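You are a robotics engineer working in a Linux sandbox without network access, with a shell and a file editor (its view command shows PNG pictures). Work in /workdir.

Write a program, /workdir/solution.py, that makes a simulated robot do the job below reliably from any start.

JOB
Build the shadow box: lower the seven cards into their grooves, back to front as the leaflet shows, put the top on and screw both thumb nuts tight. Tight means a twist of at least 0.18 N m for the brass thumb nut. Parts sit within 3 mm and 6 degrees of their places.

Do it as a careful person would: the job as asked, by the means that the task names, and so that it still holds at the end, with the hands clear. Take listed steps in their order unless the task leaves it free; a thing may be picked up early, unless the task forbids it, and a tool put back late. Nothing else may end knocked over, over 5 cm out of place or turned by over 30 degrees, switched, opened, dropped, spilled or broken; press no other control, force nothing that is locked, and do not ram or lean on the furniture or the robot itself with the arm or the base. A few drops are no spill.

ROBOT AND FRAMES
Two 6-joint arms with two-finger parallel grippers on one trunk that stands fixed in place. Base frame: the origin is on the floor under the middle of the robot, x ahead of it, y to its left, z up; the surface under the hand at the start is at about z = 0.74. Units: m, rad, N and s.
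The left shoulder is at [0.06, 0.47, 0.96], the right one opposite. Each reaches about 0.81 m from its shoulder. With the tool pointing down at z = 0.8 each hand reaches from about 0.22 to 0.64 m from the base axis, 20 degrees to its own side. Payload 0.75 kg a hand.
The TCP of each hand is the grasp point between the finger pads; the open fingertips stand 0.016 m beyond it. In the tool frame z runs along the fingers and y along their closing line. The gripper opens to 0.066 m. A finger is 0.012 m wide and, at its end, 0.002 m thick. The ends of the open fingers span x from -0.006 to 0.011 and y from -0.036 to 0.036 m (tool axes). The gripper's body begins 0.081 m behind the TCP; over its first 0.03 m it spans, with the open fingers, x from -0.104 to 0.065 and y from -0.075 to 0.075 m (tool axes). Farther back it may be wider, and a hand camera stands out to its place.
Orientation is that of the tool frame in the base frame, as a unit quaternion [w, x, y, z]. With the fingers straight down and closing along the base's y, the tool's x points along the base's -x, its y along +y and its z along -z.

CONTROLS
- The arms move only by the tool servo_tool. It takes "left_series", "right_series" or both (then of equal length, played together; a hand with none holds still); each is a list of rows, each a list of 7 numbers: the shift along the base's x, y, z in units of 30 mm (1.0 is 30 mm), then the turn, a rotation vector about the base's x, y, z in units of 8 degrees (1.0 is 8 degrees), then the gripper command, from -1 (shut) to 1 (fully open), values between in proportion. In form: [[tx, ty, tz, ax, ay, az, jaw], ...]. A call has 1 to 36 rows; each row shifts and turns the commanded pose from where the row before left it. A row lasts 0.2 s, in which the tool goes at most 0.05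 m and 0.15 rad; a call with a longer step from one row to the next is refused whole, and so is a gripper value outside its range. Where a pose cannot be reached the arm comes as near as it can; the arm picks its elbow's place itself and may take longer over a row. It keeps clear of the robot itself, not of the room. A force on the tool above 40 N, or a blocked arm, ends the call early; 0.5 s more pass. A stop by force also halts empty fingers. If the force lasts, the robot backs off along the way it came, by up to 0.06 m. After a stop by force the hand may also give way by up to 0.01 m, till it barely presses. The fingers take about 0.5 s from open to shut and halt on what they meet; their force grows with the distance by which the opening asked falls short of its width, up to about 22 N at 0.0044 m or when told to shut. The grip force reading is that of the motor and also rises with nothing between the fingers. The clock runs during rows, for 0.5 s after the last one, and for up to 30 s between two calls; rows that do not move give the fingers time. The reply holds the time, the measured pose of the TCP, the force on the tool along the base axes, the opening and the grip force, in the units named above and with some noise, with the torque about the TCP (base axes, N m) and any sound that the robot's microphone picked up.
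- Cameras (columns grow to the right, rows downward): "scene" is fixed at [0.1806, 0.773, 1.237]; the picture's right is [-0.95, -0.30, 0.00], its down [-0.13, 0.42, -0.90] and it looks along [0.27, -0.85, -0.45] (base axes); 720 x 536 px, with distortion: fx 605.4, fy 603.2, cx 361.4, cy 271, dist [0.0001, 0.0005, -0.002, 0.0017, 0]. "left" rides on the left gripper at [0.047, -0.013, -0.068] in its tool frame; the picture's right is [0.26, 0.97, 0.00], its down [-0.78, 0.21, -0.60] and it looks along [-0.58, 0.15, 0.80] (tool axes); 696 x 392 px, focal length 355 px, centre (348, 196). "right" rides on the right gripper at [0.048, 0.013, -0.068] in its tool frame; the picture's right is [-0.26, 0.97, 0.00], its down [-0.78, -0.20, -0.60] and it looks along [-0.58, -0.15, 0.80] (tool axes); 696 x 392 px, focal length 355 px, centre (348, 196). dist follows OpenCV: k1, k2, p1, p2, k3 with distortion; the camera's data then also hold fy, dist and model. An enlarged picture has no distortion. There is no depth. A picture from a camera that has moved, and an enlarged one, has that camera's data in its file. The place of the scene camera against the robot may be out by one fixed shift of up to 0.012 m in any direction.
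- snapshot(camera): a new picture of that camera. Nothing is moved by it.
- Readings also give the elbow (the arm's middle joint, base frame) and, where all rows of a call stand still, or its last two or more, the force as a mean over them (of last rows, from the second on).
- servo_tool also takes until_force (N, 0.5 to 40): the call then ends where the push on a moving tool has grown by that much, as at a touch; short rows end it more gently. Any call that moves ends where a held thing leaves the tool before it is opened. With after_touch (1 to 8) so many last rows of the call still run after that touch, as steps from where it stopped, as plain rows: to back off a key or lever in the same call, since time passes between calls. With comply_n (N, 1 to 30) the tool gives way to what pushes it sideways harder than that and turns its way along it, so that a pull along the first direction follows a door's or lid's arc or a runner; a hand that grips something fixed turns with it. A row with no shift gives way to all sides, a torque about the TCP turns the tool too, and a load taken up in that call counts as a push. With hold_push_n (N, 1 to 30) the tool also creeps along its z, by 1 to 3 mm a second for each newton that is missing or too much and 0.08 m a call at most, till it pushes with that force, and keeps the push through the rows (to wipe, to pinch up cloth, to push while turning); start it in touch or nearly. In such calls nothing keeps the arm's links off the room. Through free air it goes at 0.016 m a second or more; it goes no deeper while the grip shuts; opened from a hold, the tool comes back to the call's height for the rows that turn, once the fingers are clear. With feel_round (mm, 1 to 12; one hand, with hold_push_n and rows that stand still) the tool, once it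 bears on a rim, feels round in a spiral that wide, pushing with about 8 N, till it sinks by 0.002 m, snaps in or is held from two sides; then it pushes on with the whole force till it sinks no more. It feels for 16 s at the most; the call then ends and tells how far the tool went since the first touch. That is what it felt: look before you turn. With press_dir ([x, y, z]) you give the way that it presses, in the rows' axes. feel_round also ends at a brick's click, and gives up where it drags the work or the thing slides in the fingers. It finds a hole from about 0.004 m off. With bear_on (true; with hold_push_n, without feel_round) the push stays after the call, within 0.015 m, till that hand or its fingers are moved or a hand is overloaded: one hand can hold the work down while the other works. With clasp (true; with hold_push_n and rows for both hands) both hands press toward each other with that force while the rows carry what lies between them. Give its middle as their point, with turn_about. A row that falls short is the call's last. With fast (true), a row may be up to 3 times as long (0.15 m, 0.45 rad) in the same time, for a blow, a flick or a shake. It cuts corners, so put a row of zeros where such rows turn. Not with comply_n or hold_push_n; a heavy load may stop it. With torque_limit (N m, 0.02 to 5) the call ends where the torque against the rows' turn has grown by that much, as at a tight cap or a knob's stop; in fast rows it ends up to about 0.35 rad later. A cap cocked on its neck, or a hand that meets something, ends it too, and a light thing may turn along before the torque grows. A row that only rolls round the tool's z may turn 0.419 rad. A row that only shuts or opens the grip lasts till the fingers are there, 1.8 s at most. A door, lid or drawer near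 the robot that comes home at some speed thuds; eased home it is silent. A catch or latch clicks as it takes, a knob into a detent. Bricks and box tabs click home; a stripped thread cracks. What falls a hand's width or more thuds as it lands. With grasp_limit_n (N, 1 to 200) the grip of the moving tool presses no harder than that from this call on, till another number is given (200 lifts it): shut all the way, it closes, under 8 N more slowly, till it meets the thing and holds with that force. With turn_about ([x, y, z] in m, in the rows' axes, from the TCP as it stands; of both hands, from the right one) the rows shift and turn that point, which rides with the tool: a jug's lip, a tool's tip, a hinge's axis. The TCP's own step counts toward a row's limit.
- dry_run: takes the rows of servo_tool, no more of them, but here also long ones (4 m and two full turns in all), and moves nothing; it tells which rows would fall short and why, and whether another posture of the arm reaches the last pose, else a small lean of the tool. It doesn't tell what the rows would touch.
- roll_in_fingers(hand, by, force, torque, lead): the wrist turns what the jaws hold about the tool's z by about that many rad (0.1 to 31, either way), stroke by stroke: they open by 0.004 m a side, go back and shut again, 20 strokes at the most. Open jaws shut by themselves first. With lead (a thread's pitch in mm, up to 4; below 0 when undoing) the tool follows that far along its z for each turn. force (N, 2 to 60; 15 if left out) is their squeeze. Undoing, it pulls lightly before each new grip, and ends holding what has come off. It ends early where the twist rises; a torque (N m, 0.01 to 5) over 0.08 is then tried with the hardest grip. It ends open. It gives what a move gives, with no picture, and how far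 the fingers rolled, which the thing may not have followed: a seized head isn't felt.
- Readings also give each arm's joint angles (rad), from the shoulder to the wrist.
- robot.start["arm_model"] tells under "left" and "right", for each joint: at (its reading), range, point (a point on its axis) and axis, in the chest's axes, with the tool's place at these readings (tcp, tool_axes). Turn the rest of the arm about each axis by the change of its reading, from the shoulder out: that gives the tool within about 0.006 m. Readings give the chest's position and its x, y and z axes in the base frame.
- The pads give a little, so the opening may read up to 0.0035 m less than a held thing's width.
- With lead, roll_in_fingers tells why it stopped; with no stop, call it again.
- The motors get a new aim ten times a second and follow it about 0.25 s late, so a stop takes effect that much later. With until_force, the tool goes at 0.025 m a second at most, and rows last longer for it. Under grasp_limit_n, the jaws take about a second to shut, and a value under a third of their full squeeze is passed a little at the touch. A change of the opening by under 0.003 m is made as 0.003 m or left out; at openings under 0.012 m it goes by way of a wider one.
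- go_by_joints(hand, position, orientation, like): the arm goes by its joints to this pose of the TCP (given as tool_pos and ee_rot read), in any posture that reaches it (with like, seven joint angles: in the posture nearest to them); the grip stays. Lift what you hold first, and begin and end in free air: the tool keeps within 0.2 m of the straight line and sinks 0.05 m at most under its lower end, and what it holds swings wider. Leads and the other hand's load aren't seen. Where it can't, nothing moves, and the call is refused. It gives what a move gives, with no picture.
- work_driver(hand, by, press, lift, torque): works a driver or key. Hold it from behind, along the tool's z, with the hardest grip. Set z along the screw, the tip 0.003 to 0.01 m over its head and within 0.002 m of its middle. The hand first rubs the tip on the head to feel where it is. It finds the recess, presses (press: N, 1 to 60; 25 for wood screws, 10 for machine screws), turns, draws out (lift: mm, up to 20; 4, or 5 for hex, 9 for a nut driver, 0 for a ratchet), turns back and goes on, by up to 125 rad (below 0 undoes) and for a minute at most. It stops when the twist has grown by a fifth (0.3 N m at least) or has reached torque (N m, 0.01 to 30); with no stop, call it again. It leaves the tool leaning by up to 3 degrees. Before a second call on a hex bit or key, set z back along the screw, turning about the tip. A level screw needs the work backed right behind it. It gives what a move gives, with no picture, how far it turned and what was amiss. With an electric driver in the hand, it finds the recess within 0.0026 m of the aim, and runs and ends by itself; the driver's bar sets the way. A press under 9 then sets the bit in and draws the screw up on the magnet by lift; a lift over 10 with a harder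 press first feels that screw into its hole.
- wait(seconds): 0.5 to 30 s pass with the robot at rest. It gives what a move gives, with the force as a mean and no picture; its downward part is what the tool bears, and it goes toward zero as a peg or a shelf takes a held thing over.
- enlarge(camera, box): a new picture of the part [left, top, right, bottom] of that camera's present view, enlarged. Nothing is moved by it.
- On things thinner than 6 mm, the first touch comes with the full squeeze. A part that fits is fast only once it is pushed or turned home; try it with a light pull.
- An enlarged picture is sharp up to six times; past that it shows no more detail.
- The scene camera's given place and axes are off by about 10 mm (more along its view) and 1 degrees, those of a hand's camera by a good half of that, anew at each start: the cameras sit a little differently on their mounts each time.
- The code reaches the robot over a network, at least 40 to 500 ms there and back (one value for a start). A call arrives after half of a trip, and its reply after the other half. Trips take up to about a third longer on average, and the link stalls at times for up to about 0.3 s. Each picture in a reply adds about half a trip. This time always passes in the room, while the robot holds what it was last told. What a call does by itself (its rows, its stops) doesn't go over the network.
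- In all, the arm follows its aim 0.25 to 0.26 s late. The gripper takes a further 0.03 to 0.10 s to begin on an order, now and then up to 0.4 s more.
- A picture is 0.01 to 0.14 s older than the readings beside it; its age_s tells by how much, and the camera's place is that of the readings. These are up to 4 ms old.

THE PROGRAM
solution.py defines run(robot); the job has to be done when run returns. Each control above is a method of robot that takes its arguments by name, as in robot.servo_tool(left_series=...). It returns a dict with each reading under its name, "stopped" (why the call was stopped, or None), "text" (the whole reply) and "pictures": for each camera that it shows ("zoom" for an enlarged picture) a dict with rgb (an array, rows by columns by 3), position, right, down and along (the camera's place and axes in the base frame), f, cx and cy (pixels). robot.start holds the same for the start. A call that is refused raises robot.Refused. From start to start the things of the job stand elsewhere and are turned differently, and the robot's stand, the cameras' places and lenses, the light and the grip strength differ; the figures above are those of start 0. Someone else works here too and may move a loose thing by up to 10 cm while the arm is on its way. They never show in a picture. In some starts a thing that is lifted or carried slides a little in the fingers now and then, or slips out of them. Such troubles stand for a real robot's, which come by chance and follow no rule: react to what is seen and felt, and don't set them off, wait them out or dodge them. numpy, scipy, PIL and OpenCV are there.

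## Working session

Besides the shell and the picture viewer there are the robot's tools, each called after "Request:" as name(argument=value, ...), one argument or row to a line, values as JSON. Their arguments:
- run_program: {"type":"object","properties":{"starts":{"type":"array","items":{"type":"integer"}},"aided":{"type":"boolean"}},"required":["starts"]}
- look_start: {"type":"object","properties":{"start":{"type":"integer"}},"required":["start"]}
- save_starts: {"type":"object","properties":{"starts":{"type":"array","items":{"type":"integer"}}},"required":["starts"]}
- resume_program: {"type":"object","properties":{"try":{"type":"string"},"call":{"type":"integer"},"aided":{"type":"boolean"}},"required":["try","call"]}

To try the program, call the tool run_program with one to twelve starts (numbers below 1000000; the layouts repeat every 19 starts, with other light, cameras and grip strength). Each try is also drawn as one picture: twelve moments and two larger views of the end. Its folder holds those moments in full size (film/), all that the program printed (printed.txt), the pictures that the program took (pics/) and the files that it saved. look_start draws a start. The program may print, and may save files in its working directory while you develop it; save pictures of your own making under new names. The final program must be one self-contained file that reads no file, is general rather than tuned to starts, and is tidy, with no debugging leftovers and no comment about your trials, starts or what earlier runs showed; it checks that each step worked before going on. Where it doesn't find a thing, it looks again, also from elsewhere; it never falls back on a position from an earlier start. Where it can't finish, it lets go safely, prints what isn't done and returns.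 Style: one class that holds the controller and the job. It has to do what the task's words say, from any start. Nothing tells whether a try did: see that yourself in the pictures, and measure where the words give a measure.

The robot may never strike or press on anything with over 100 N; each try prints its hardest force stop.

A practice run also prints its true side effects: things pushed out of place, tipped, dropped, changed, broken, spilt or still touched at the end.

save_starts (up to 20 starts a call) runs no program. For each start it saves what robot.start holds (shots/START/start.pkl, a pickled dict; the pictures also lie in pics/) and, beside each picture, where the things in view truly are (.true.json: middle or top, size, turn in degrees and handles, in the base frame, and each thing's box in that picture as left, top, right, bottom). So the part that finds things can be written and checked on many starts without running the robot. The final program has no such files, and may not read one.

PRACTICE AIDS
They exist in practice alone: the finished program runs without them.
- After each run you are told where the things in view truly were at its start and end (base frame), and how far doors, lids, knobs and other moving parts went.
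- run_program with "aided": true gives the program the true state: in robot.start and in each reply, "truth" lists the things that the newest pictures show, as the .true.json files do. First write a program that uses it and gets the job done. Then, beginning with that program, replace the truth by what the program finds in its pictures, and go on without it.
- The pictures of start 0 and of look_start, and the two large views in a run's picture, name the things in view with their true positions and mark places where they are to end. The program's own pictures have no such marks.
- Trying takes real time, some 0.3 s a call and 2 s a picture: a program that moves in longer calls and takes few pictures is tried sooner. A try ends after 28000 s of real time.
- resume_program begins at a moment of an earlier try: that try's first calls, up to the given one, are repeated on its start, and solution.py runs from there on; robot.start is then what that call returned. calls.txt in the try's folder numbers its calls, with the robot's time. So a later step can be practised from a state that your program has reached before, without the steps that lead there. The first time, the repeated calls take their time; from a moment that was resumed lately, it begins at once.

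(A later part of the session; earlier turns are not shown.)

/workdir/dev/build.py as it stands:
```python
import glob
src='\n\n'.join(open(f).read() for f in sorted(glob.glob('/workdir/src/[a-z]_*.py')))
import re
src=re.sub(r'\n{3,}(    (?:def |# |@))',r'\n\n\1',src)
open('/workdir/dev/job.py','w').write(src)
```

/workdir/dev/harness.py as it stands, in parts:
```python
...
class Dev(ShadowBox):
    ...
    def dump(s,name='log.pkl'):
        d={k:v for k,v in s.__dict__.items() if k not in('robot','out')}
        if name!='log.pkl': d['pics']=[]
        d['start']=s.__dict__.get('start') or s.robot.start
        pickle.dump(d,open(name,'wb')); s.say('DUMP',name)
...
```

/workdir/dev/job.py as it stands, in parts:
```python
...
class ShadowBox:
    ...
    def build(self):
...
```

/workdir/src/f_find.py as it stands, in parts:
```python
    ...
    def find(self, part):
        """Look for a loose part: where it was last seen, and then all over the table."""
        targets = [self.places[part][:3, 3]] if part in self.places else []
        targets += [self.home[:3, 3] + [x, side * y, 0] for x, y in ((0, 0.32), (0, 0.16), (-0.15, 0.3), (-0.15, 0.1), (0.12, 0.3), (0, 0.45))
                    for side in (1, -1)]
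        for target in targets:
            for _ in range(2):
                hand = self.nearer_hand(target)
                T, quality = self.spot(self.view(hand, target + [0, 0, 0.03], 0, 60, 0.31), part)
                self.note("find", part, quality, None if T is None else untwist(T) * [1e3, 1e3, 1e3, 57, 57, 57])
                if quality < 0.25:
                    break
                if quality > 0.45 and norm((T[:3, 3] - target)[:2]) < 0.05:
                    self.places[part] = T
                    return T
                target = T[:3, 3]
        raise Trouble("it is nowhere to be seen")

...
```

```bash
cd /workdir && cat src/h_cards.py src/i_top.py src/j_nuts.py src/k_job.py
```

```text
    # The cards

    def take_card(self, hand, colour):
        """Lift the card out of its holder. Returns its pose in the tool's frame."""
        card = self.places[colour]
        top, yaw = apply(card, [0, 0, CARD_HEIGHT]), yaw_of(card)
        lean = self.least_lean(hand, [top + [0, 0, 0.02], apply(self.frame, [GROOVES[colour], 0, STUD_TOP + CARD_HEIGHT])], yaw)
        self.travel(hand, self.pinch(hand, top + [0, 0, 0.06], yaw, lean))
        self.move(hand, self.reachable(hand, self.pinch(hand, top + [0, 0, 0.04], yaw, lean)))
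        guesses = [level(card[:3, 3], yaw + turn) for turn in np.arange(-12, 13, 3) * DEG]
        seen, quality = self.fit_standing(painted(self.look(hand), colour), CARD, guesses, 0.015, [0.01, 0.01, 0.001, 0.003, 0.02, 0.05])
        self.note(colour, quality, None if seen is None else ((apply(seen, [0, 0, CARD_HEIGHT]) - top) / MM, rotvec(seen[:3, :3]) / DEG))
        if quality < 0.2:
            raise Trouble("it is not where it was seen")
        card = level(card[:3, 3], yaw_of(seen)) @ shift(-apply(inv(seen), top)[0])
        self.grasp(hand, self.pinch(hand, apply(card, [0, 0, CARD_HEIGHT - 0.008]), yaw_of(card), lean), 0.024)
        held = inv(self.tool(hand)) @ card
        self.rise(hand, 0.025, pace=0.012)
        return held

    def measure_card(self, hand, colour, held):
        """Find the frame and the held card in the other hand's picture. Returns the card's pose in the tool's frame."""
        pic = self.see_with_frame(hand, [(CARD, self.tool(hand) @ held)])
        back = inv(self.camera(pic))
        tool, blockers = back @ self.tool(hand), [(FRAME, back @ self.frame)]
        pic, grip = painted(pic, colour), shift(z=CARD_HEIGHT)
        slid = [shift(y=y) @ grip @ twist([0, 0, 0, roll * DEG, 0, 0]) @ inv(grip)
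                for y in np.linspace(-0.02, 0.02, 5) for roll in range(-24, 25, 4)]
        for changes in ([np.eye(4)], slid):
            T, quality, _ = fit(pic, CARD, [tool @ held @ c for c in changes], 0.05 * pic["f"], [0.01] * 3 + [0.1] * 3, blockers)
            if quality > 0.7:
                break
        self.note(colour, quality, None if T is None else untwist(shift(-GROOVES[colour]) @ inv(back @ self.frame) @ T) * [1e3, 1e3, 1e3, 57, 57, 57],
                  "moved", None if T is None else untwist(inv(tool @ held) @ T) * [1e3, 1e3, 1e3, 57, 57, 57])
        if quality < 0.5:
            raise Trouble("it is not in the fingers")
        # The picture is least sure of the distance, which the pinch tells as well.
        tip = apply(tool, FINGERTIP)
        return inv(tool) @ pose(tip * 0.5 * apply(inv(T), tip)[0] / (tip @ T[:3, 0])) @ T

    def insert_card(self, colour):
        hand = self.nearer_hand((self.places[colour] if colour in self.places else self.find(colour))[:3, 3])
        self.watch(OTHER[hand])
        held = self.take_card(hand, colour)

        def holding_at(height):
            return self.frame @ shift(GROOVES[colour], 0, height) @ inv(held)

        def lower_corners():
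            corners = np.array([[0, CARD_END, 0], [0, -CARD_END, 0]])
            return apply(shift(-GROOVES[colour]) @ inv(self.frame) @ self.tool(hand) @ held, corners) - corners

        high = holding_at(STUD_TOP + 0.015)
        self.rise(hand, high[2, 3] - self.tool(hand)[2, 3], pace=0.03)
        self.move(hand, high)
        for _ in range(4):
            held = self.measure_card(hand, colour, held)
            self.settle(hand, holding_at(STUD_TOP + 0.008), 3 * MM)
            for _ in range(6):
                self.move(hand, holding_at(WALL_TOP + 0.005), pace=0.012)
                if (np.abs(lower_corners()[:, :2]) < [1.2 * MM, 2 * MM]).all():
                    break
            self.move(hand, holding_at(WALL_TOP - 0.016), pace=0.008, pressing=True)
            held = self.measure_card(hand, colour, held)
            if (np.abs(lower_corners()) < [3.5 * MM, 6 * MM, WALL_TOP - 0.007]).all():
                break
            self.rise(hand, 0.035, pace=0.012)
        else:
            raise Trouble("it does not enter its groove")
        self.move(hand, holding_at(GROOVE_FOOT + 0.012), pace=0.012, pressing=True)
        self.note("down", lower_corners().ravel() / MM)
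        self.release(hand, 0.014)
        self.fitted.append((CARD, shift(GROOVES[colour], 0, GROOVE_FOOT)))
        self.tag = "seat " + colour
        self.see_with_frame(hand)
        self.tag = ""
    # The top

    def strain(self, hand, T):
        """How awkward it is for the arm to have its tool at T."""
        yaw, *lean = tool_angles(T)
        return (max(self.stretch(hand, T) - 0.56, 0) / 0.02) ** 4 + ((SIDE[hand] * yaw / DEG - 20) / 80) ** 4 + (norm(lean) / DEG / 30) ** 2

    def round_grip(self, hand, point, place, goals, leans=(0, 10, 20, 30)):
        """The grip on a round part that suits its place and one of its goals best. Returns the part's pose in the tool's frame, and that goal."""
        choices = []
        for lean in leans:
            for yaw in range(0, 360, 15):
                axes = rotmat([0, 0, yaw * DEG]) @ tool_pose((0, 0, 0), 0, (0, -lean * DEG))[:3, :3]
                grip = pose(point - axes @ FINGERTIP, axes)
                choices += [(self.strain(hand, place @ grip) + self.strain(hand, goal @ grip), inv(grip), goal) for goal in goals]
        return min(choices, key=lambda choice: choice[0])[1:]

    def measure_top(self, hand, held):
        pic = self.see_with_frame(hand, [(TOP, self.tool(hand) @ held)])
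        tool = inv(self.camera(pic)) @ self.tool(hand)
        turned = [twist([0, 0, 0, x * DEG, y * DEG, z * DEG]) for x in (-6, 0, 6) for y in (-6, 0, 6) for z in (-6, 0, 6)]
        for changes in ([np.eye(4)], turned):
            T, quality, _ = fit(pic, TOP, [tool @ held @ c for c in changes], 0.04 * pic["f"], [0.01] * 3 + [0.1] * 3)
            if quality > 0.7:
                break
        if quality < 0.5:
            raise Trouble("it is not in the fingers")
        self.note("top", quality, untwist(inv(self.frame) @ self.camera(pic) @ T) * [1e3, 1e3, 1e3, 57, 57, 57],
                  "moved", untwist(inv(tool @ held) @ T) * [1e3, 1e3, 1e3, 57, 57, 57])
        return inv(tool) @ T

    def put_top_on(self):
        top = self.find("top")
        hand = self.nearer_hand(top[:3, 3])
        self.watch(OTHER[hand])
        ends = [self.frame @ level([0, 0, STUD_TOP], turn) for turn in (0, np.pi)]
        held, end = self.round_grip(hand, [0, 0, 10.5 * MM], top, ends)
        turn = inv(ends[0]) @ end
        self.travel(hand, shift(z=0.05) @ top @ inv(held))
        pic = self.look(hand)
        back = inv(self.camera(pic))
        T, quality, _ = fit(pic, TOP, [back @ top], 0.06 * pic["f"], [0.005] * 3 + [0.03] * 3, slide=True)
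        self.note("top", quality, None if T is None else untwist(inv(back @ top) @ T) * [1e3, 1e3, 1e3, 57, 57, 57])
        if quality < 0.45:
            raise Trouble("it is not where it was seen")
        top = inv(back) @ T
        self.grasp(hand, top @ inv(held), 0.05, 21.4 * MM)
        held = inv(self.tool(hand)) @ top

        def holding_at(height):
            return self.frame @ shift(z=height) @ turn @ inv(held)

        def holes():
            studs = np.array([[0, STUD_Y, 0], [0, -STUD_Y, 0]])
            return apply(inv(self.frame) @ self.tool(hand) @ held @ turn, studs) - studs

        high = holding_at(STUD_TOP + 0.027)
        self.rise(hand, 0.03, pace=0.012)
        self.rise(hand, high[2, 3] - self.tool(hand)[2, 3], pace=0.03)
        self.move(hand, high)
        for _ in range(6):
            held = self.measure_top(hand, held)
            self.move(hand, holding_at(STUD_TOP + 0.008), pace=0.012)
            held = self.measure_top(hand, held)
            for _ in range(8):
                self.move(hand, holding_at(STUD_TOP + 0.004), pace=0.012)
                self.note("holes", holes().ravel() / MM)
                if (norm(holes()[:, :2], axis=1) < 1.2 * MM).all():
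                    break
            self.move(hand, holding_at(STUD_TOP - 0.012), pace=0.006, pressing=True)
            held = self.measure_top(hand, held)
            if (holes()[:, 2] < STUD_TOP - 0.005).all():
                break
            self.rise(hand, 0.02, pace=0.012)
        else:
            raise Trouble("it does not go onto the studs")
        self.move(hand, holding_at(WALL_TOP), pace=0.008, pressing=True)
        self.release(hand, 0.04)
        held = self.measure_top(hand, inv(self.tool(hand)) @ self.frame @ shift(z=WALL_TOP) @ turn)
        self.note("holes", holes().ravel() / MM)
        self.shape = BOX
    # The nuts

    def measure_nut(self, pic, guess):
        """The pose in the tool's frame of the nut that is near the fingers."""
        eye = self.eyes[pic["hand"]]
        T, quality, _ = fit(pic, NUT, [inv(eye) @ guess], 0.1 * pic["f"], [0.01, 0.01, 0.01, 0.03, 0.03, 0.001], slide=True)
        if quality < 0.4 or painted_share(painted(pic, "brass"), NUT, T) < 0.5:
            self.note("nut", quality, None if T is None else painted_share(painted(pic, "brass"), NUT, T))
            raise Trouble("the nut is not at the fingers")
        self.note("nut", quality, painted_share(painted(pic, "brass"), NUT, T), untwist(inv(guess) @ eye @ T) * [1e3, 1e3, 1e3, 57, 57, 57], (eye @ T)[:3, 3] / MM,
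                  "in frame", (inv(self.frame) @ self.camera(pic) @ T)[:3, 3] / MM)
        return eye @ T

    def measure_nut_and_box(self, hand, guess):
        """Measure the nut, and the box under it, in one picture by that hand."""
        pic = self.look(hand)
        nut = self.measure_nut(pic, guess)
        back = inv(self.camera(pic))
        blockers = [(NUT, back @ self.tool(hand) @ nut)]
        T, quality, _ = fit(pic, BOX, [back @ self.frame], 0.08 * pic["f"], [0.005] * 3 + [0.01] * 3, blockers, slide=True)
        self.note("box", quality, None if T is None else untwist(inv(self.frame) @ inv(back) @ T) * [1e3, 1e3, 1e3, 57, 57, 57])
        if quality > 0.4:
            self.frame = inv(back) @ T
        return nut

    def put_nut_on(self, side):
        nut = self.find("nut")
        hand, stud = self.nearer_hand(nut[:3, 3]), SIDE[side] * STUD_Y
        self.watch(OTHER[hand])
        ends = [self.frame @ level([0, stud, STUD_TOP + 0.015], turn) for turn in np.arange(0, 360, 15) * DEG]
        held, end = self.round_grip(hand, [0, 0, 5.5 * MM], level(nut[:3, 3], 0), ends)
        turn = inv(ends[0]) @ end
        self.travel(hand, level(nut[:3, 3], 0) @ inv(held) @ shift(z=-0.045))
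        seen = self.tool(hand) @ self.measure_nut(self.look(hand), inv(self.tool(hand)) @ level(nut[:3, 3], 0))
        nut = level(seen[:3, 3], 0)
        self.grasp(hand, nut @ inv(held), 0.042, 25.4 * MM)
        held = inv(self.tool(hand)) @ nut

        def holding_at(height, aside=(0, 0)):
            return self.frame @ shift(aside[0], stud + aside[1], height) @ turn @ inv(held)

        def hole():
            return (inv(self.frame) @ self.tool(hand) @ held)[:3, 3] - [0, stud, 0]

        high = holding_at(STUD_TOP + 0.03)
        self.rise(hand, 0.03, pace=0.012)
        self.rise(hand, high[2, 3] - self.tool(hand)[2, 3], pace=0.03)
        self.move(hand, high)
        self.see_with_frame(hand, [(NUT, self.tool(hand) @ held)])
        for aside in np.array([(0, 0), (0, 0), (0, -1), (0, 1), (1, 0), (-1, 0), (1, -1), (-1, 1), (1, 1), (-1, -1)]) * 1.3 * MM:
            self.move(hand, holding_at(STUD_TOP + 0.014), pace=0.012)
            held = self.measure_nut_and_box(hand, held)
            for _ in range(6):
                self.move(hand, holding_at(STUD_TOP + 0.004, aside), pace=0.012)
                self.note("hole", hole() / MM)
                if norm(hole()[:2] - aside) < 1 * MM:
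                    break
            self.move(hand, holding_at(THREAD_TOP - 0.005, aside), pace=0.006, pressing=True)
            held = self.measure_nut_and_box(hand, held)
            self.note("hole", hole() / MM)
            if hole()[2] < THREAD_TOP + 0.0045:
                break
        else:
            raise Trouble("it does not go onto its stud")
        self.release(hand, 0.04)

    def roll(self, hand, to, rate=0.41, **options):
        """Set the jaws, then turn the last joint alone to that angle."""
        by = to - self.angles(hand)[5]
        count = int(abs(by) / rate) + 1
        return self.play(hand, [np.zeros(6)] + [np.r_[0, 0, 0, self.spindles[hand] * by / count]] * count, **options)

    def find_spindle(self, hand, by):
        """Learn the axis of the commanded pose, from which the tool sags, by the wobble of a roll in free air."""
        self.spindles[hand] = before = self.reading(hand)[:3, 2]
        turn = rotmat(before * by)
        self.roll(hand, self.angles(hand)[5] + by)
        wobble = np.linalg.lstsq(turn - np.eye(3), self.reading(hand)[:3, 2] - before, rcond=1e-3)[0]
        self.spindles[hand] = unit(before + turn @ wobble)
        self.note("wobble", wobble * 1e3)

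    def steady_box(self, hand):
        """Hold the box by the nut on the hand's side, too lightly to undo it."""
        nut = self.frame @ shift(0, SIDE[hand] * STUD_Y, NUT_SEAT + 0.003)
        grip = self.pinch(hand, apply(nut, [0, 0, 0.01]), yaw_of(self.frame), 55 * DEG) @ shift(z=0.004)
        self.jaws[hand] = 0.05
        self.travel(hand, shift(z=0.02) @ grip @ shift(z=-0.03))
        self.move(hand, grip @ shift(z=-0.025))
        seen = self.tool(hand) @ self.measure_nut(self.look(hand), inv(self.tool(hand)) @ nut)
        grip = pose((seen - nut)[:3, 3]) @ grip
        self.move(hand, grip, pace=0.012)
        self.settle(hand, grip, 1.8 * MM)
        self.note("grip", self.grip(hand, 0, grasp_limit_n=12), self.state[hand + "_finger_force"])
        if self.state[hand + "_opening"] < 0.02:
            raise Trouble("the other hand missed its hold")

    def centre_on_nut(self, hand):
        """Bring the fingers round the nut, just over the top and with the wrist's axis on the stud. Returns the nut's height."""
        seat = shift(0, SIDE[hand] * STUD_Y, NUT_SEAT)
        for _ in range(5):
            nut = self.tool(hand) @ self.measure_nut_and_box(hand, inv(self.tool(hand)) @ self.frame @ seat @ shift(z=0.003))
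            goal = tool_pose([*nut[:2, 3], (self.frame @ seat)[2, 3] + 0.019], yaw_of(self.frame) + 90 * DEG) @ shift(-0.7 * MM)
            off = apply(inv(goal), self.tool(hand)[:3, 3])
            self.note("off", off / MM)
            if (np.abs(off) < [2 * MM, 3.5 * MM, 1.9 * MM]).all():
                break
            if off[2] < -0.015:
                self.settle(hand, shift(z=0.018) @ goal, 2.5 * MM)
            self.move(hand, goal, pace=0.012)
            self.settle(hand, goal, 1.4 * MM, 3)
        return (inv(self.frame @ seat) @ nut)[2, 3]

    def firm_up(self, hand):
        """Turn the gripped nut on in small steps. Returns the greatest twist that the wrist bore."""
        most = 0
        for _ in range(10):
            self.play(hand, [np.r_[0, 0, 0, self.spindles[hand] * 0.04]] + [np.zeros(6)] * 2)
            borne = -np.dot(self.state[hand + "_wrist_torque"], self.reading(hand)[:3, 2])
            self.note("twist", borne, self.state[hand + "_opening"], self.angles(hand)[5])
            if self.state[hand + "_opening"] < 0.021:
                break
            most = max(most, borne)
            if most > TIGHT:
                break
        return most

    def tighten(self, hand):
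        """Screw the nut on the hand's side down, stroke by stroke, while the other hand holds the box."""
        self.steady_box(OTHER[hand])
        for _ in range(4):
            self.jaws[hand] = 0.036
            self.travel(hand, tool_pose(apply(self.frame, [0, SIDE[hand] * STUD_Y, 0.155]), yaw_of(self.frame) - 50 * DEG))
            self.find_spindle(hand, -140 * DEG)
            for _ in range(20):
                height, start = self.centre_on_nut(hand), self.angles(hand)[5]
                self.note("height", height / MM)
                self.jaws[hand] = 0
                if self.roll(hand, 2.6, 0.41 if height > 1.3 * MM else 0.2, torque_limit=0.12):
                    break
                self.jaws[hand] = 0.036
                self.roll(hand, start)
            else:
                raise Trouble("the nut does not run down")
            twist = self.firm_up(hand)
            self.release(hand, 0.036)
            if twist > TIGHT and height < 2 * MM:
                break
        else:
            raise Trouble("the nut does not get tight")
        self.grip(OTHER[hand], 0.05, grasp_limit_n=200)
        self.release(OTHER[hand], 0.05)
    # The job

    def let_go(self):
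        """Put what the hands hold back where it was taken, and lift them clear."""
        for hand in SIDE:
            if hand in self.taken:
                self.rise(hand, 0.03)
                self.travel(hand, shift(z=0.03) @ self.taken[hand], 0.23)
                self.settle(hand, shift(z=0.02) @ self.taken[hand])
                self.move(hand, self.taken[hand], pace=0.008, pressing=True)
            self.grip(hand, min(self.state[hand + "_opening"] + 0.02, OPEN), grasp_limit_n=200)
            self.release(hand, self.jaws[hand])

    def build(self):
        self.survey()
        steps = [("drawing the frame near", self.draw_frame_near, ())]
        steps += [(f"the {colour} card", self.insert_card, (colour,)) for colour in CARDS]
        steps += [("the top", self.put_top_on, ())]
        steps += [(f"putting the {side} nut on", self.put_nut_on, (side,)) for side in SIDE]
        steps += [(f"tightening the {side} nut", self.tighten, (side,)) for side in ("right", "left")]
        steps += [("putting the box back", self.put_box_back, ())]
        for name, step, arguments in steps:
            for _ in range(3):
                try:
                    self.note("STEP", name)
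                    step(*arguments)
                    break
                except Trouble as trouble:
                    self.note("TROUBLE", name, trouble)
                    self.let_go()
                    if step == self.insert_card:
                        self.find(*arguments)
            else:
                return
        for hand in SIDE:
            self.travel(hand, tool_pose([0.3, SIDE[hand] * 0.25, 1.0], 0))
        self.note("DONE")
```

```bash
cd /workdir; cat dev/tools.py; cat dev/mont.py; ls runs | tail -30
```

```text
import sys; sys.path.insert(0,'/workdir/dev')
from harness import *
import glob
from PIL import Image
def draw(pic,items,k=1,step=3):
    im=cv2.resize(pic['rgb'],None,fx=k,fy=k,interpolation=cv2.INTER_CUBIC)
    p={**pic,'clear':np.ones(pic['rgb'].shape[:2],bool),'tone':pic['rgb']}
    for (m,T),col in zip(items,[(0,255,0),(255,0,255),(0,255,255),(255,0,0)]*4):
        if T is None: continue
        _,px,_=edge_points(p,m,T,step/k)
        for u in (px+0.5)*k-0.5: im[int(round(u[1])),int(round(u[0]))]=col
    return im
def save(ims,cols=2,out='/workdir/pics/a.png',scale=1):
    h=max(i.shape[0] for i in ims); w=max(i.shape[1] for i in ims)
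    W=np.zeros((h*((len(ims)+cols-1)//cols),w*min(cols,len(ims)),3),np.uint8)
    for k,i in enumerate(ims):
        if i.ndim==2: i=np.repeat(i[...,None],3,2)
        W[h*(k//cols):h*(k//cols)+i.shape[0],w*(k%cols):w*(k%cols)+i.shape[1]]=i
    if scale!=1: W=cv2.resize(W,None,fx=scale,fy=scale,interpolation=cv2.INTER_AREA)
    Image.fromarray(W).save(out)
def truth(s,name):
    for T in [p['truth'] for p in s.pics[::-1]]+[s.start.get('truth')]:
        f=[t for t in T or [] if name in t['name']]
        if f: return f
    return []
def sil(pic,m,T):
    mask=np.zeros(pic['rgb'].shape[:2],np.uint8)
    for V in m['hulls']:
        C=apply(T,V)
        cv2.fillConvexPoly(mask,cv2.convexHull(np.int32(project(pic,C)*8)),1,shift=3)
    return mask
import sys,glob
from PIL import Image,ImageDraw
def mont(fs,out,cols=3,w=600):
    ims=[Image.open(f).convert('RGB') for f in fs]
    h=max(int(i.height*w/i.width) for i in ims)
    W=Image.new('RGB',(w*min(cols,len(ims)),h*((len(ims)+cols-1)//cols)))
    for k,(i,f) in enumerate(zip(ims,fs)):
        i=i.resize((w,int(i.height*w/i.width)),Image.LANCZOS); ImageDraw.Draw(i).text((3,3),f.split('/')[-1],fill=(255,255,0)); W.paste(i,(w*(k%cols),h*(k//cols)))
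    W.save(out)
if __name__=='__main__': mont(sys.argv[3:],'/workdir/pics/a.png',int(sys.argv[1]),int(sys.argv[2]))
016_start25
017_start18
017_start25
017_start6
018_start22
018_start25
019_start25
020_start25
020_start6
021_start25
021_start6
022_start25
023_start25
024_start25
025_start25
026_start25
027_start25
028_start25
029_start25
030_start25
031_start0
031_start1
031_start10
031_start2
031_start3
031_start4
031_start5
031_start7
031_start8
031_start9
```

```bash
cd /workdir && cat > solution.py <<'EOF'
import sys; sys.path.insert(0,'/workdir/dev')
from harness import *
def run(robot):
    s=Dev(robot)
    try:
        s.build()
    finally: s.dump()
EOF
sed -i 's/if quality > 0.45 and norm((T\[:3, 3\] - target)/if quality > (0.45 if part in CARDS else 0.55) and norm((T[:3, 3] - target)/' src/f_find.py && python3 dev/build.py && python3 -c "import sys; sys.path.insert(0,'dev'); import job"
```

```text
(no output)
```

Request:
run_program(
  starts=[25,0,1],
  aided=true,
)

```text
start 25: the program ran to its end; ended at 632 s after 412 calls; force stops 0; side effects: none; picture: runs/032_start25/film.png
truly, at the start (base frame, m): black tree card middle [0.36, -0.18, 0.787], turned -90.0 degrees; green meadow card middle [0.355, 0.195, 0.787], turned -90.0 degrees; teal pine wood card middle [0.48, -0.18, 0.787], turned -90.0 degrees; blue hill card middle [0.415, 0.195, 0.787], turned -90.0 degrees; purple mountain card middle [0.42, -0.18, 0.787], turned -90.0 degrees; pink cloud card middle [0.295, 0.195, 0.787], turned -90.0 degrees; yellow sun card middle [0.475, 0.195, 0.787], turned -90.0 degrees; oak top with a knob middle [0.431, 0.401, 0.767], turned 107.0 degrees; brass thumb nut middle [0.455, -0.3, 0.751], turned 90.0 degrees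; brass thumb nut middle [0.385, -0.3, 0.751], turned 90.0 degrees; grooved oak frame middle [0.399, 0.01, 0.802], turned -90.0 degrees; shadow box project tray middle [0.38, 0.01, 0.75], turned -90.0 degrees
truly, at the end (base frame, m): black tree card middle [0.369, 0.011, 0.797], turned -90.0 degrees; green meadow card middle [0.378, 0.011, 0.797], turned -90.0 degrees; teal pine wood card middle [0.386, 0.011, 0.797], turned -90.0 degrees; oak top with a knob middle [0.396, 0.011, 0.851], turned 90.0 degrees; brass thumb nut middle [0.395, 0.078, 0.857], turned 129.0 degrees; brass thumb nut middle [0.395, -0.056, 0.852], turned 74.0 degrees; grooved oak frame middle [0.395, 0.011, 0.802], turned -90.0 degrees; shadow box project tray middle [0.38, 0.01, 0.75], turned -90.0 degrees; shadow box leaflet middle [0.708, 0.051, 0.873], turned -95.0 degrees

start 0: the program crashed; ended at 1006 s after 603 calls; force stops 0; side effects: scene nut0 is still touched; scene nut1 is still touched; picture: runs/032_start0/film.png
truly, at the start (base frame, m): black tree card middle [0.46, -0.23, 0.787], turned -90.0 degrees; green meadow card middle [0.455, 0.145, 0.787], turned -90.0 degrees; teal pine wood card middle [0.58, -0.23, 0.787], turned -90.0 degrees; blue hill card middle [0.515, 0.145, 0.787], turned -90.0 degrees; purple mountain card middle [0.52, -0.23, 0.787], turned -90.0 degrees; pink cloud card middle [0.395, 0.145, 0.787], turned -90.0 degrees; yellow sun card middle [0.575, 0.145, 0.787], turned -90.0 degrees; oak top with a knob middle [0.477, 0.315, 0.766], turned 18.0 degrees; brass thumb nut middle [0.555, -0.35, 0.751], turned 90.0 degrees; brass thumb nut middle [0.495, -0.331, 0.751], turned 154.0 degrees; grooved oak frame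 middle [0.5, -0.04, 0.802], turned -90.0 degrees; shadow box project tray middle [0.48, -0.04, 0.75], turned -90.0 degrees
truly, at the end (base frame, m): black tree card middle [0.375, -0.011, 0.797], turned -88.0 degrees; green meadow card middle [0.384, -0.01, 0.797], turned -88.0 degrees; teal pine wood card middle [0.393, -0.01, 0.797], turned -88.0 degrees; oak top with a knob middle [0.403, -0.01, 0.851], turned -88.0 degrees; brass thumb nut middle [0.405, -0.077, 0.852], turned 70.0 degrees; brass thumb nut middle [0.401, 0.057, 0.854], turned -127.0 degrees; grooved oak frame middle [0.402, -0.01, 0.802], turned -88.0 degrees; shadow box project tray middle [0.48, -0.04, 0.75], turned -90.0 degrees; shadow box leaflet middle [0.764, -0.124, 0.873], turned -91.0 degrees
Traceback (most recent call last):
  File "solution.py", line 6, in run
    s.build()
    ~~~~~~~^^
  File "/workdir/dev/job.py", line 1203, in build
    step(*arguments)
    ~~~~^^^^^^^^^^^^
  File "/workdir/dev/job.py", line 1163, in tighten
    if self.roll(hand, 2.6, 0.41 if height > 1.3 * MM else 0.2, torque_limit=0.12):
       ~~~~~~~~~^^^^^^^^^^^^^^^^^^^^^^^^^^^^^^^^^^^^^^^^^^^^^^^^^^^^^^^^^^^^^^^^^^
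  File "/workdir/dev/job.py", line 1096, in roll
    return self.play(hand, [np.zeros(6)] + [np.r_[0, 0, 0, self.spindles[hand] * by / count]] * count, **options)
           ~~~~~~~~~^^^^^^^^^^^^^^^^^^^^^^^^^^^^^^^^^^^^^^^^^^^^^^^^^^^^^^^^^^^^^^^^^^^^^^^^^^^^^^^^^^^^^^^^^^^^^
  File "/workdir/dev/job.py", line 444, in play
    stopped = self.call("servo_tool", **{hand + "_series": rows[first:first + 36]}, **options)["stopped"]
              ~~~~~~~~~^^^^^^^^^^^^^^^^^^^^^^^^^^^^^^^^^^^^^^^^^^^^^^^^^^^^^^^^^^^^^^^^^^^^^^^
  File "/workdir/dev/harness.py", line 14, in call
    r=super().call(name,**k); s.ncall+=1
  File "/workdir/dev/job.py", line 416, in call
    reply = getattr(self.robot, name)(**arguments)
Refused: row 2 steps farther than a row can; nothing moved

start 1: the program crashed; ended at 752 s after 445 calls; force stops 0; side effects: scene lid is still touched; scene nut0 is still touched; scene nut1 is still touched; picture: runs/032_start1/film.png
truly, at the start (base frame, m): black tree card middle [0.51, -0.18, 0.787], turned -90.0 degrees; green meadow card middle [0.505, 0.195, 0.787], turned -90.0 degrees; teal pine wood card middle [0.63, -0.18, 0.787], turned -90.0 degrees; blue hill card middle [0.565, 0.195, 0.787], turned -90.0 degrees; purple mountain card middle [0.57, -0.18, 0.787], turned -90.0 degrees; pink cloud card middle [0.445, 0.195, 0.787], turned -90.0 degrees; yellow sun card middle [0.625, 0.195, 0.787], turned -90.0 degrees; oak top with a knob middle [0.505, 0.377, 0.767], turned -41.0 degrees; brass thumb nut middle [0.605, -0.3, 0.751], turned 90.0 degrees; brass thumb nut middle [0.535, -0.3, 0.751], turned 90.0 degrees
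truly, at the end (base frame, m): black tree card middle [0.4, 0.0, 0.799], turned -86.0 degrees; green meadow card middle [0.409, 0.001, 0.8], turned -86.0 degrees; teal pine wood card middle [0.418, 0.002, 0.801], turned -86.0 degrees; oak top with a knob middle [0.421, 0.001, 0.856], turned -85.0 degrees; brass thumb nut middle [0.426, -0.065, 0.856], turned 68.0 degrees; brass thumb nut middle [0.416, 0.068, 0.862], turned -33.0 degrees; grooved oak frame middle [0.426, 0.003, 0.807], turned -86.0 degrees; shadow box project tray middle [0.529, 0.01, 0.75], turned -90.0 degrees; shadow box leaflet middle [0.806, 0.09, 0.873], turned -92.0 degrees
Traceback (most recent call last):
  File "solution.py", line 6, in run
    s.build()
    ~~~~~~~^^
  File "/workdir/dev/job.py", line 1203, in build
    step(*arguments)
    ~~~~^^^^^^^^^^^^
  File "/workdir/dev/job.py", line 1163, in tighten
    if self.roll(hand, 2.6, 0.41 if height > 1.3 * MM else 0.2, torque_limit=0.12):
       ~~~~~~~~~^^^^^^^^^^^^^^^^^^^^^^^^^^^^^^^^^^^^^^^^^^^^^^^^^^^^^^^^^^^^^^^^^^
  File "/workdir/dev/job.py", line 1096, in roll
    return self.play(hand, [np.zeros(6)] + [np.r_[0, 0, 0, self.spindles[hand] * by / count]] * count, **options)
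           ~~~~~~~~~^^^^^^^^^^^^^^^^^^^^^^^^^^^^^^^^^^^^^^^^^^^^^^^^^^^^^^^^^^^^^^^^^^^^^^^^^^^^^^^^^^^^^^^^^^^^^
  File "/workdir/dev/job.py", line 444, in play
    stopped = self.call("servo_tool", **{hand + "_series": rows[first:first + 36]}, **options)["stopped"]
              ~~~~~~~~~^^^^^^^^^^^^^^^^^^^^^^^^^^^^^^^^^^^^^^^^^^^^^^^^^^^^^^^^^^^^^^^^^^^^^^^
  File "/workdir/dev/harness.py", line 14, in call
    r=super().call(name,**k); s.ncall+=1
  File "/workdir/dev/job.py", line 416, in call
    reply = getattr(self.robot, name)(**arguments)
Refused: row 2 steps farther than a row can; nothing moved
```

```bash
cd /workdir; for k in 25 0 1; do echo == $k; grep -E "STEP|TROUBLE|DONE|STOP" runs/032_start$k/log.txt | cut -c1-200; done
```

```text
== 25
 20  31.6 STEP drawing the frame near
 20  31.6 STEP the yellow card
 44  68.2 STEP the pink card
 65  96.3 STEP the purple card
 86 132.1 STEP the blue card
108 168.9 STEP the teal card
130 206.4 STEP the green card
153 244.5 STEP the black card
174 280.3 STEP the top
196 314.8 STEP putting the left nut on
233 367.4 STEP putting the right nut on
253 394.1 STEP tightening the right nut
347 543.7    servo_tool STOP stopped in row 17 (right hand): the torque grew by the amount asked; the commanded pose is now the measured one ['stopped in row 17 (right hand): the torque grew by the am
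357 556.1 STEP tightening the left nut
360 560.7 TROUBLE tightening the left nut the nut is not at the fingers
366 568.2 STEP tightening the left nut
383 593.8 TROUBLE tightening the left nut the nut is not at the fingers
389 601.0 STEP tightening the left nut
406 625.0 TROUBLE tightening the left nut the nut is not at the fingers
== 0
 20  34.7 STEP drawing the frame near
 34  61.9 STEP the yellow card
 54  99.5 STEP the pink card
 71 124.9 STEP the purple card
 92 164.1 STEP the blue card
111 200.6 STEP the teal card
134 243.0 STEP the green card
155 281.7 STEP the black card
176 320.9 STEP the top
198 363.0 STEP putting the left nut on
203 373.9 TROUBLE putting the left nut on the nut is not at the fingers
209 381.8 STEP putting the left nut on
230 414.6 STEP putting the right nut on
251 447.7 STEP tightening the right nut
299 549.0    servo_tool STOP stopped in row 17 (right hand): the torque grew by the amount asked; the commanded pose is now the measured one ['stopped in row 17 (right hand): the torque grew by the am
306 558.5 STEP tightening the left nut
331 600.8    servo_tool STOP stopped in row 9 (left hand): the torque grew by the amount asked; the commanded pose is now the measured one ['left hand out of reach, approached as far as the arm can: r
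454 811.3 TROUBLE tightening the left nut the nut does not run down
460 819.0 STEP tightening the left nut
500 882.9    servo_tool STOP stopped in row 9 (left hand): the torque grew by the amount asked; the commanded pose is now the measured one ['left hand out of reach, approached as far as the arm can: r
== 1
 20  38.0 STEP drawing the frame near
 45  80.9 STEP the yellow card
 69 118.8 STEP the pink card
 87 147.5 STEP the purple card
107 187.4 STEP the blue card
128 228.3 STEP the teal card
149 270.3 STEP the green card
169 310.0 STEP the black card
192 354.1 STEP the top
214 395.5 STEP putting the left nut on
241 441.8 STEP putting the right nut on
263 478.3 STEP tightening the right nut
320 596.7    servo_tool STOP stopped in row 13 (right hand): the torque grew by the amount asked; the commanded pose is now the measured one ['stopped in row 13 (right hand): the torque grew by the am
330 611.5 STEP tightening the left nut
333 617.8 TROUBLE tightening the left nut the nut is not at the fingers
339 626.5 STEP tightening the left nut
```

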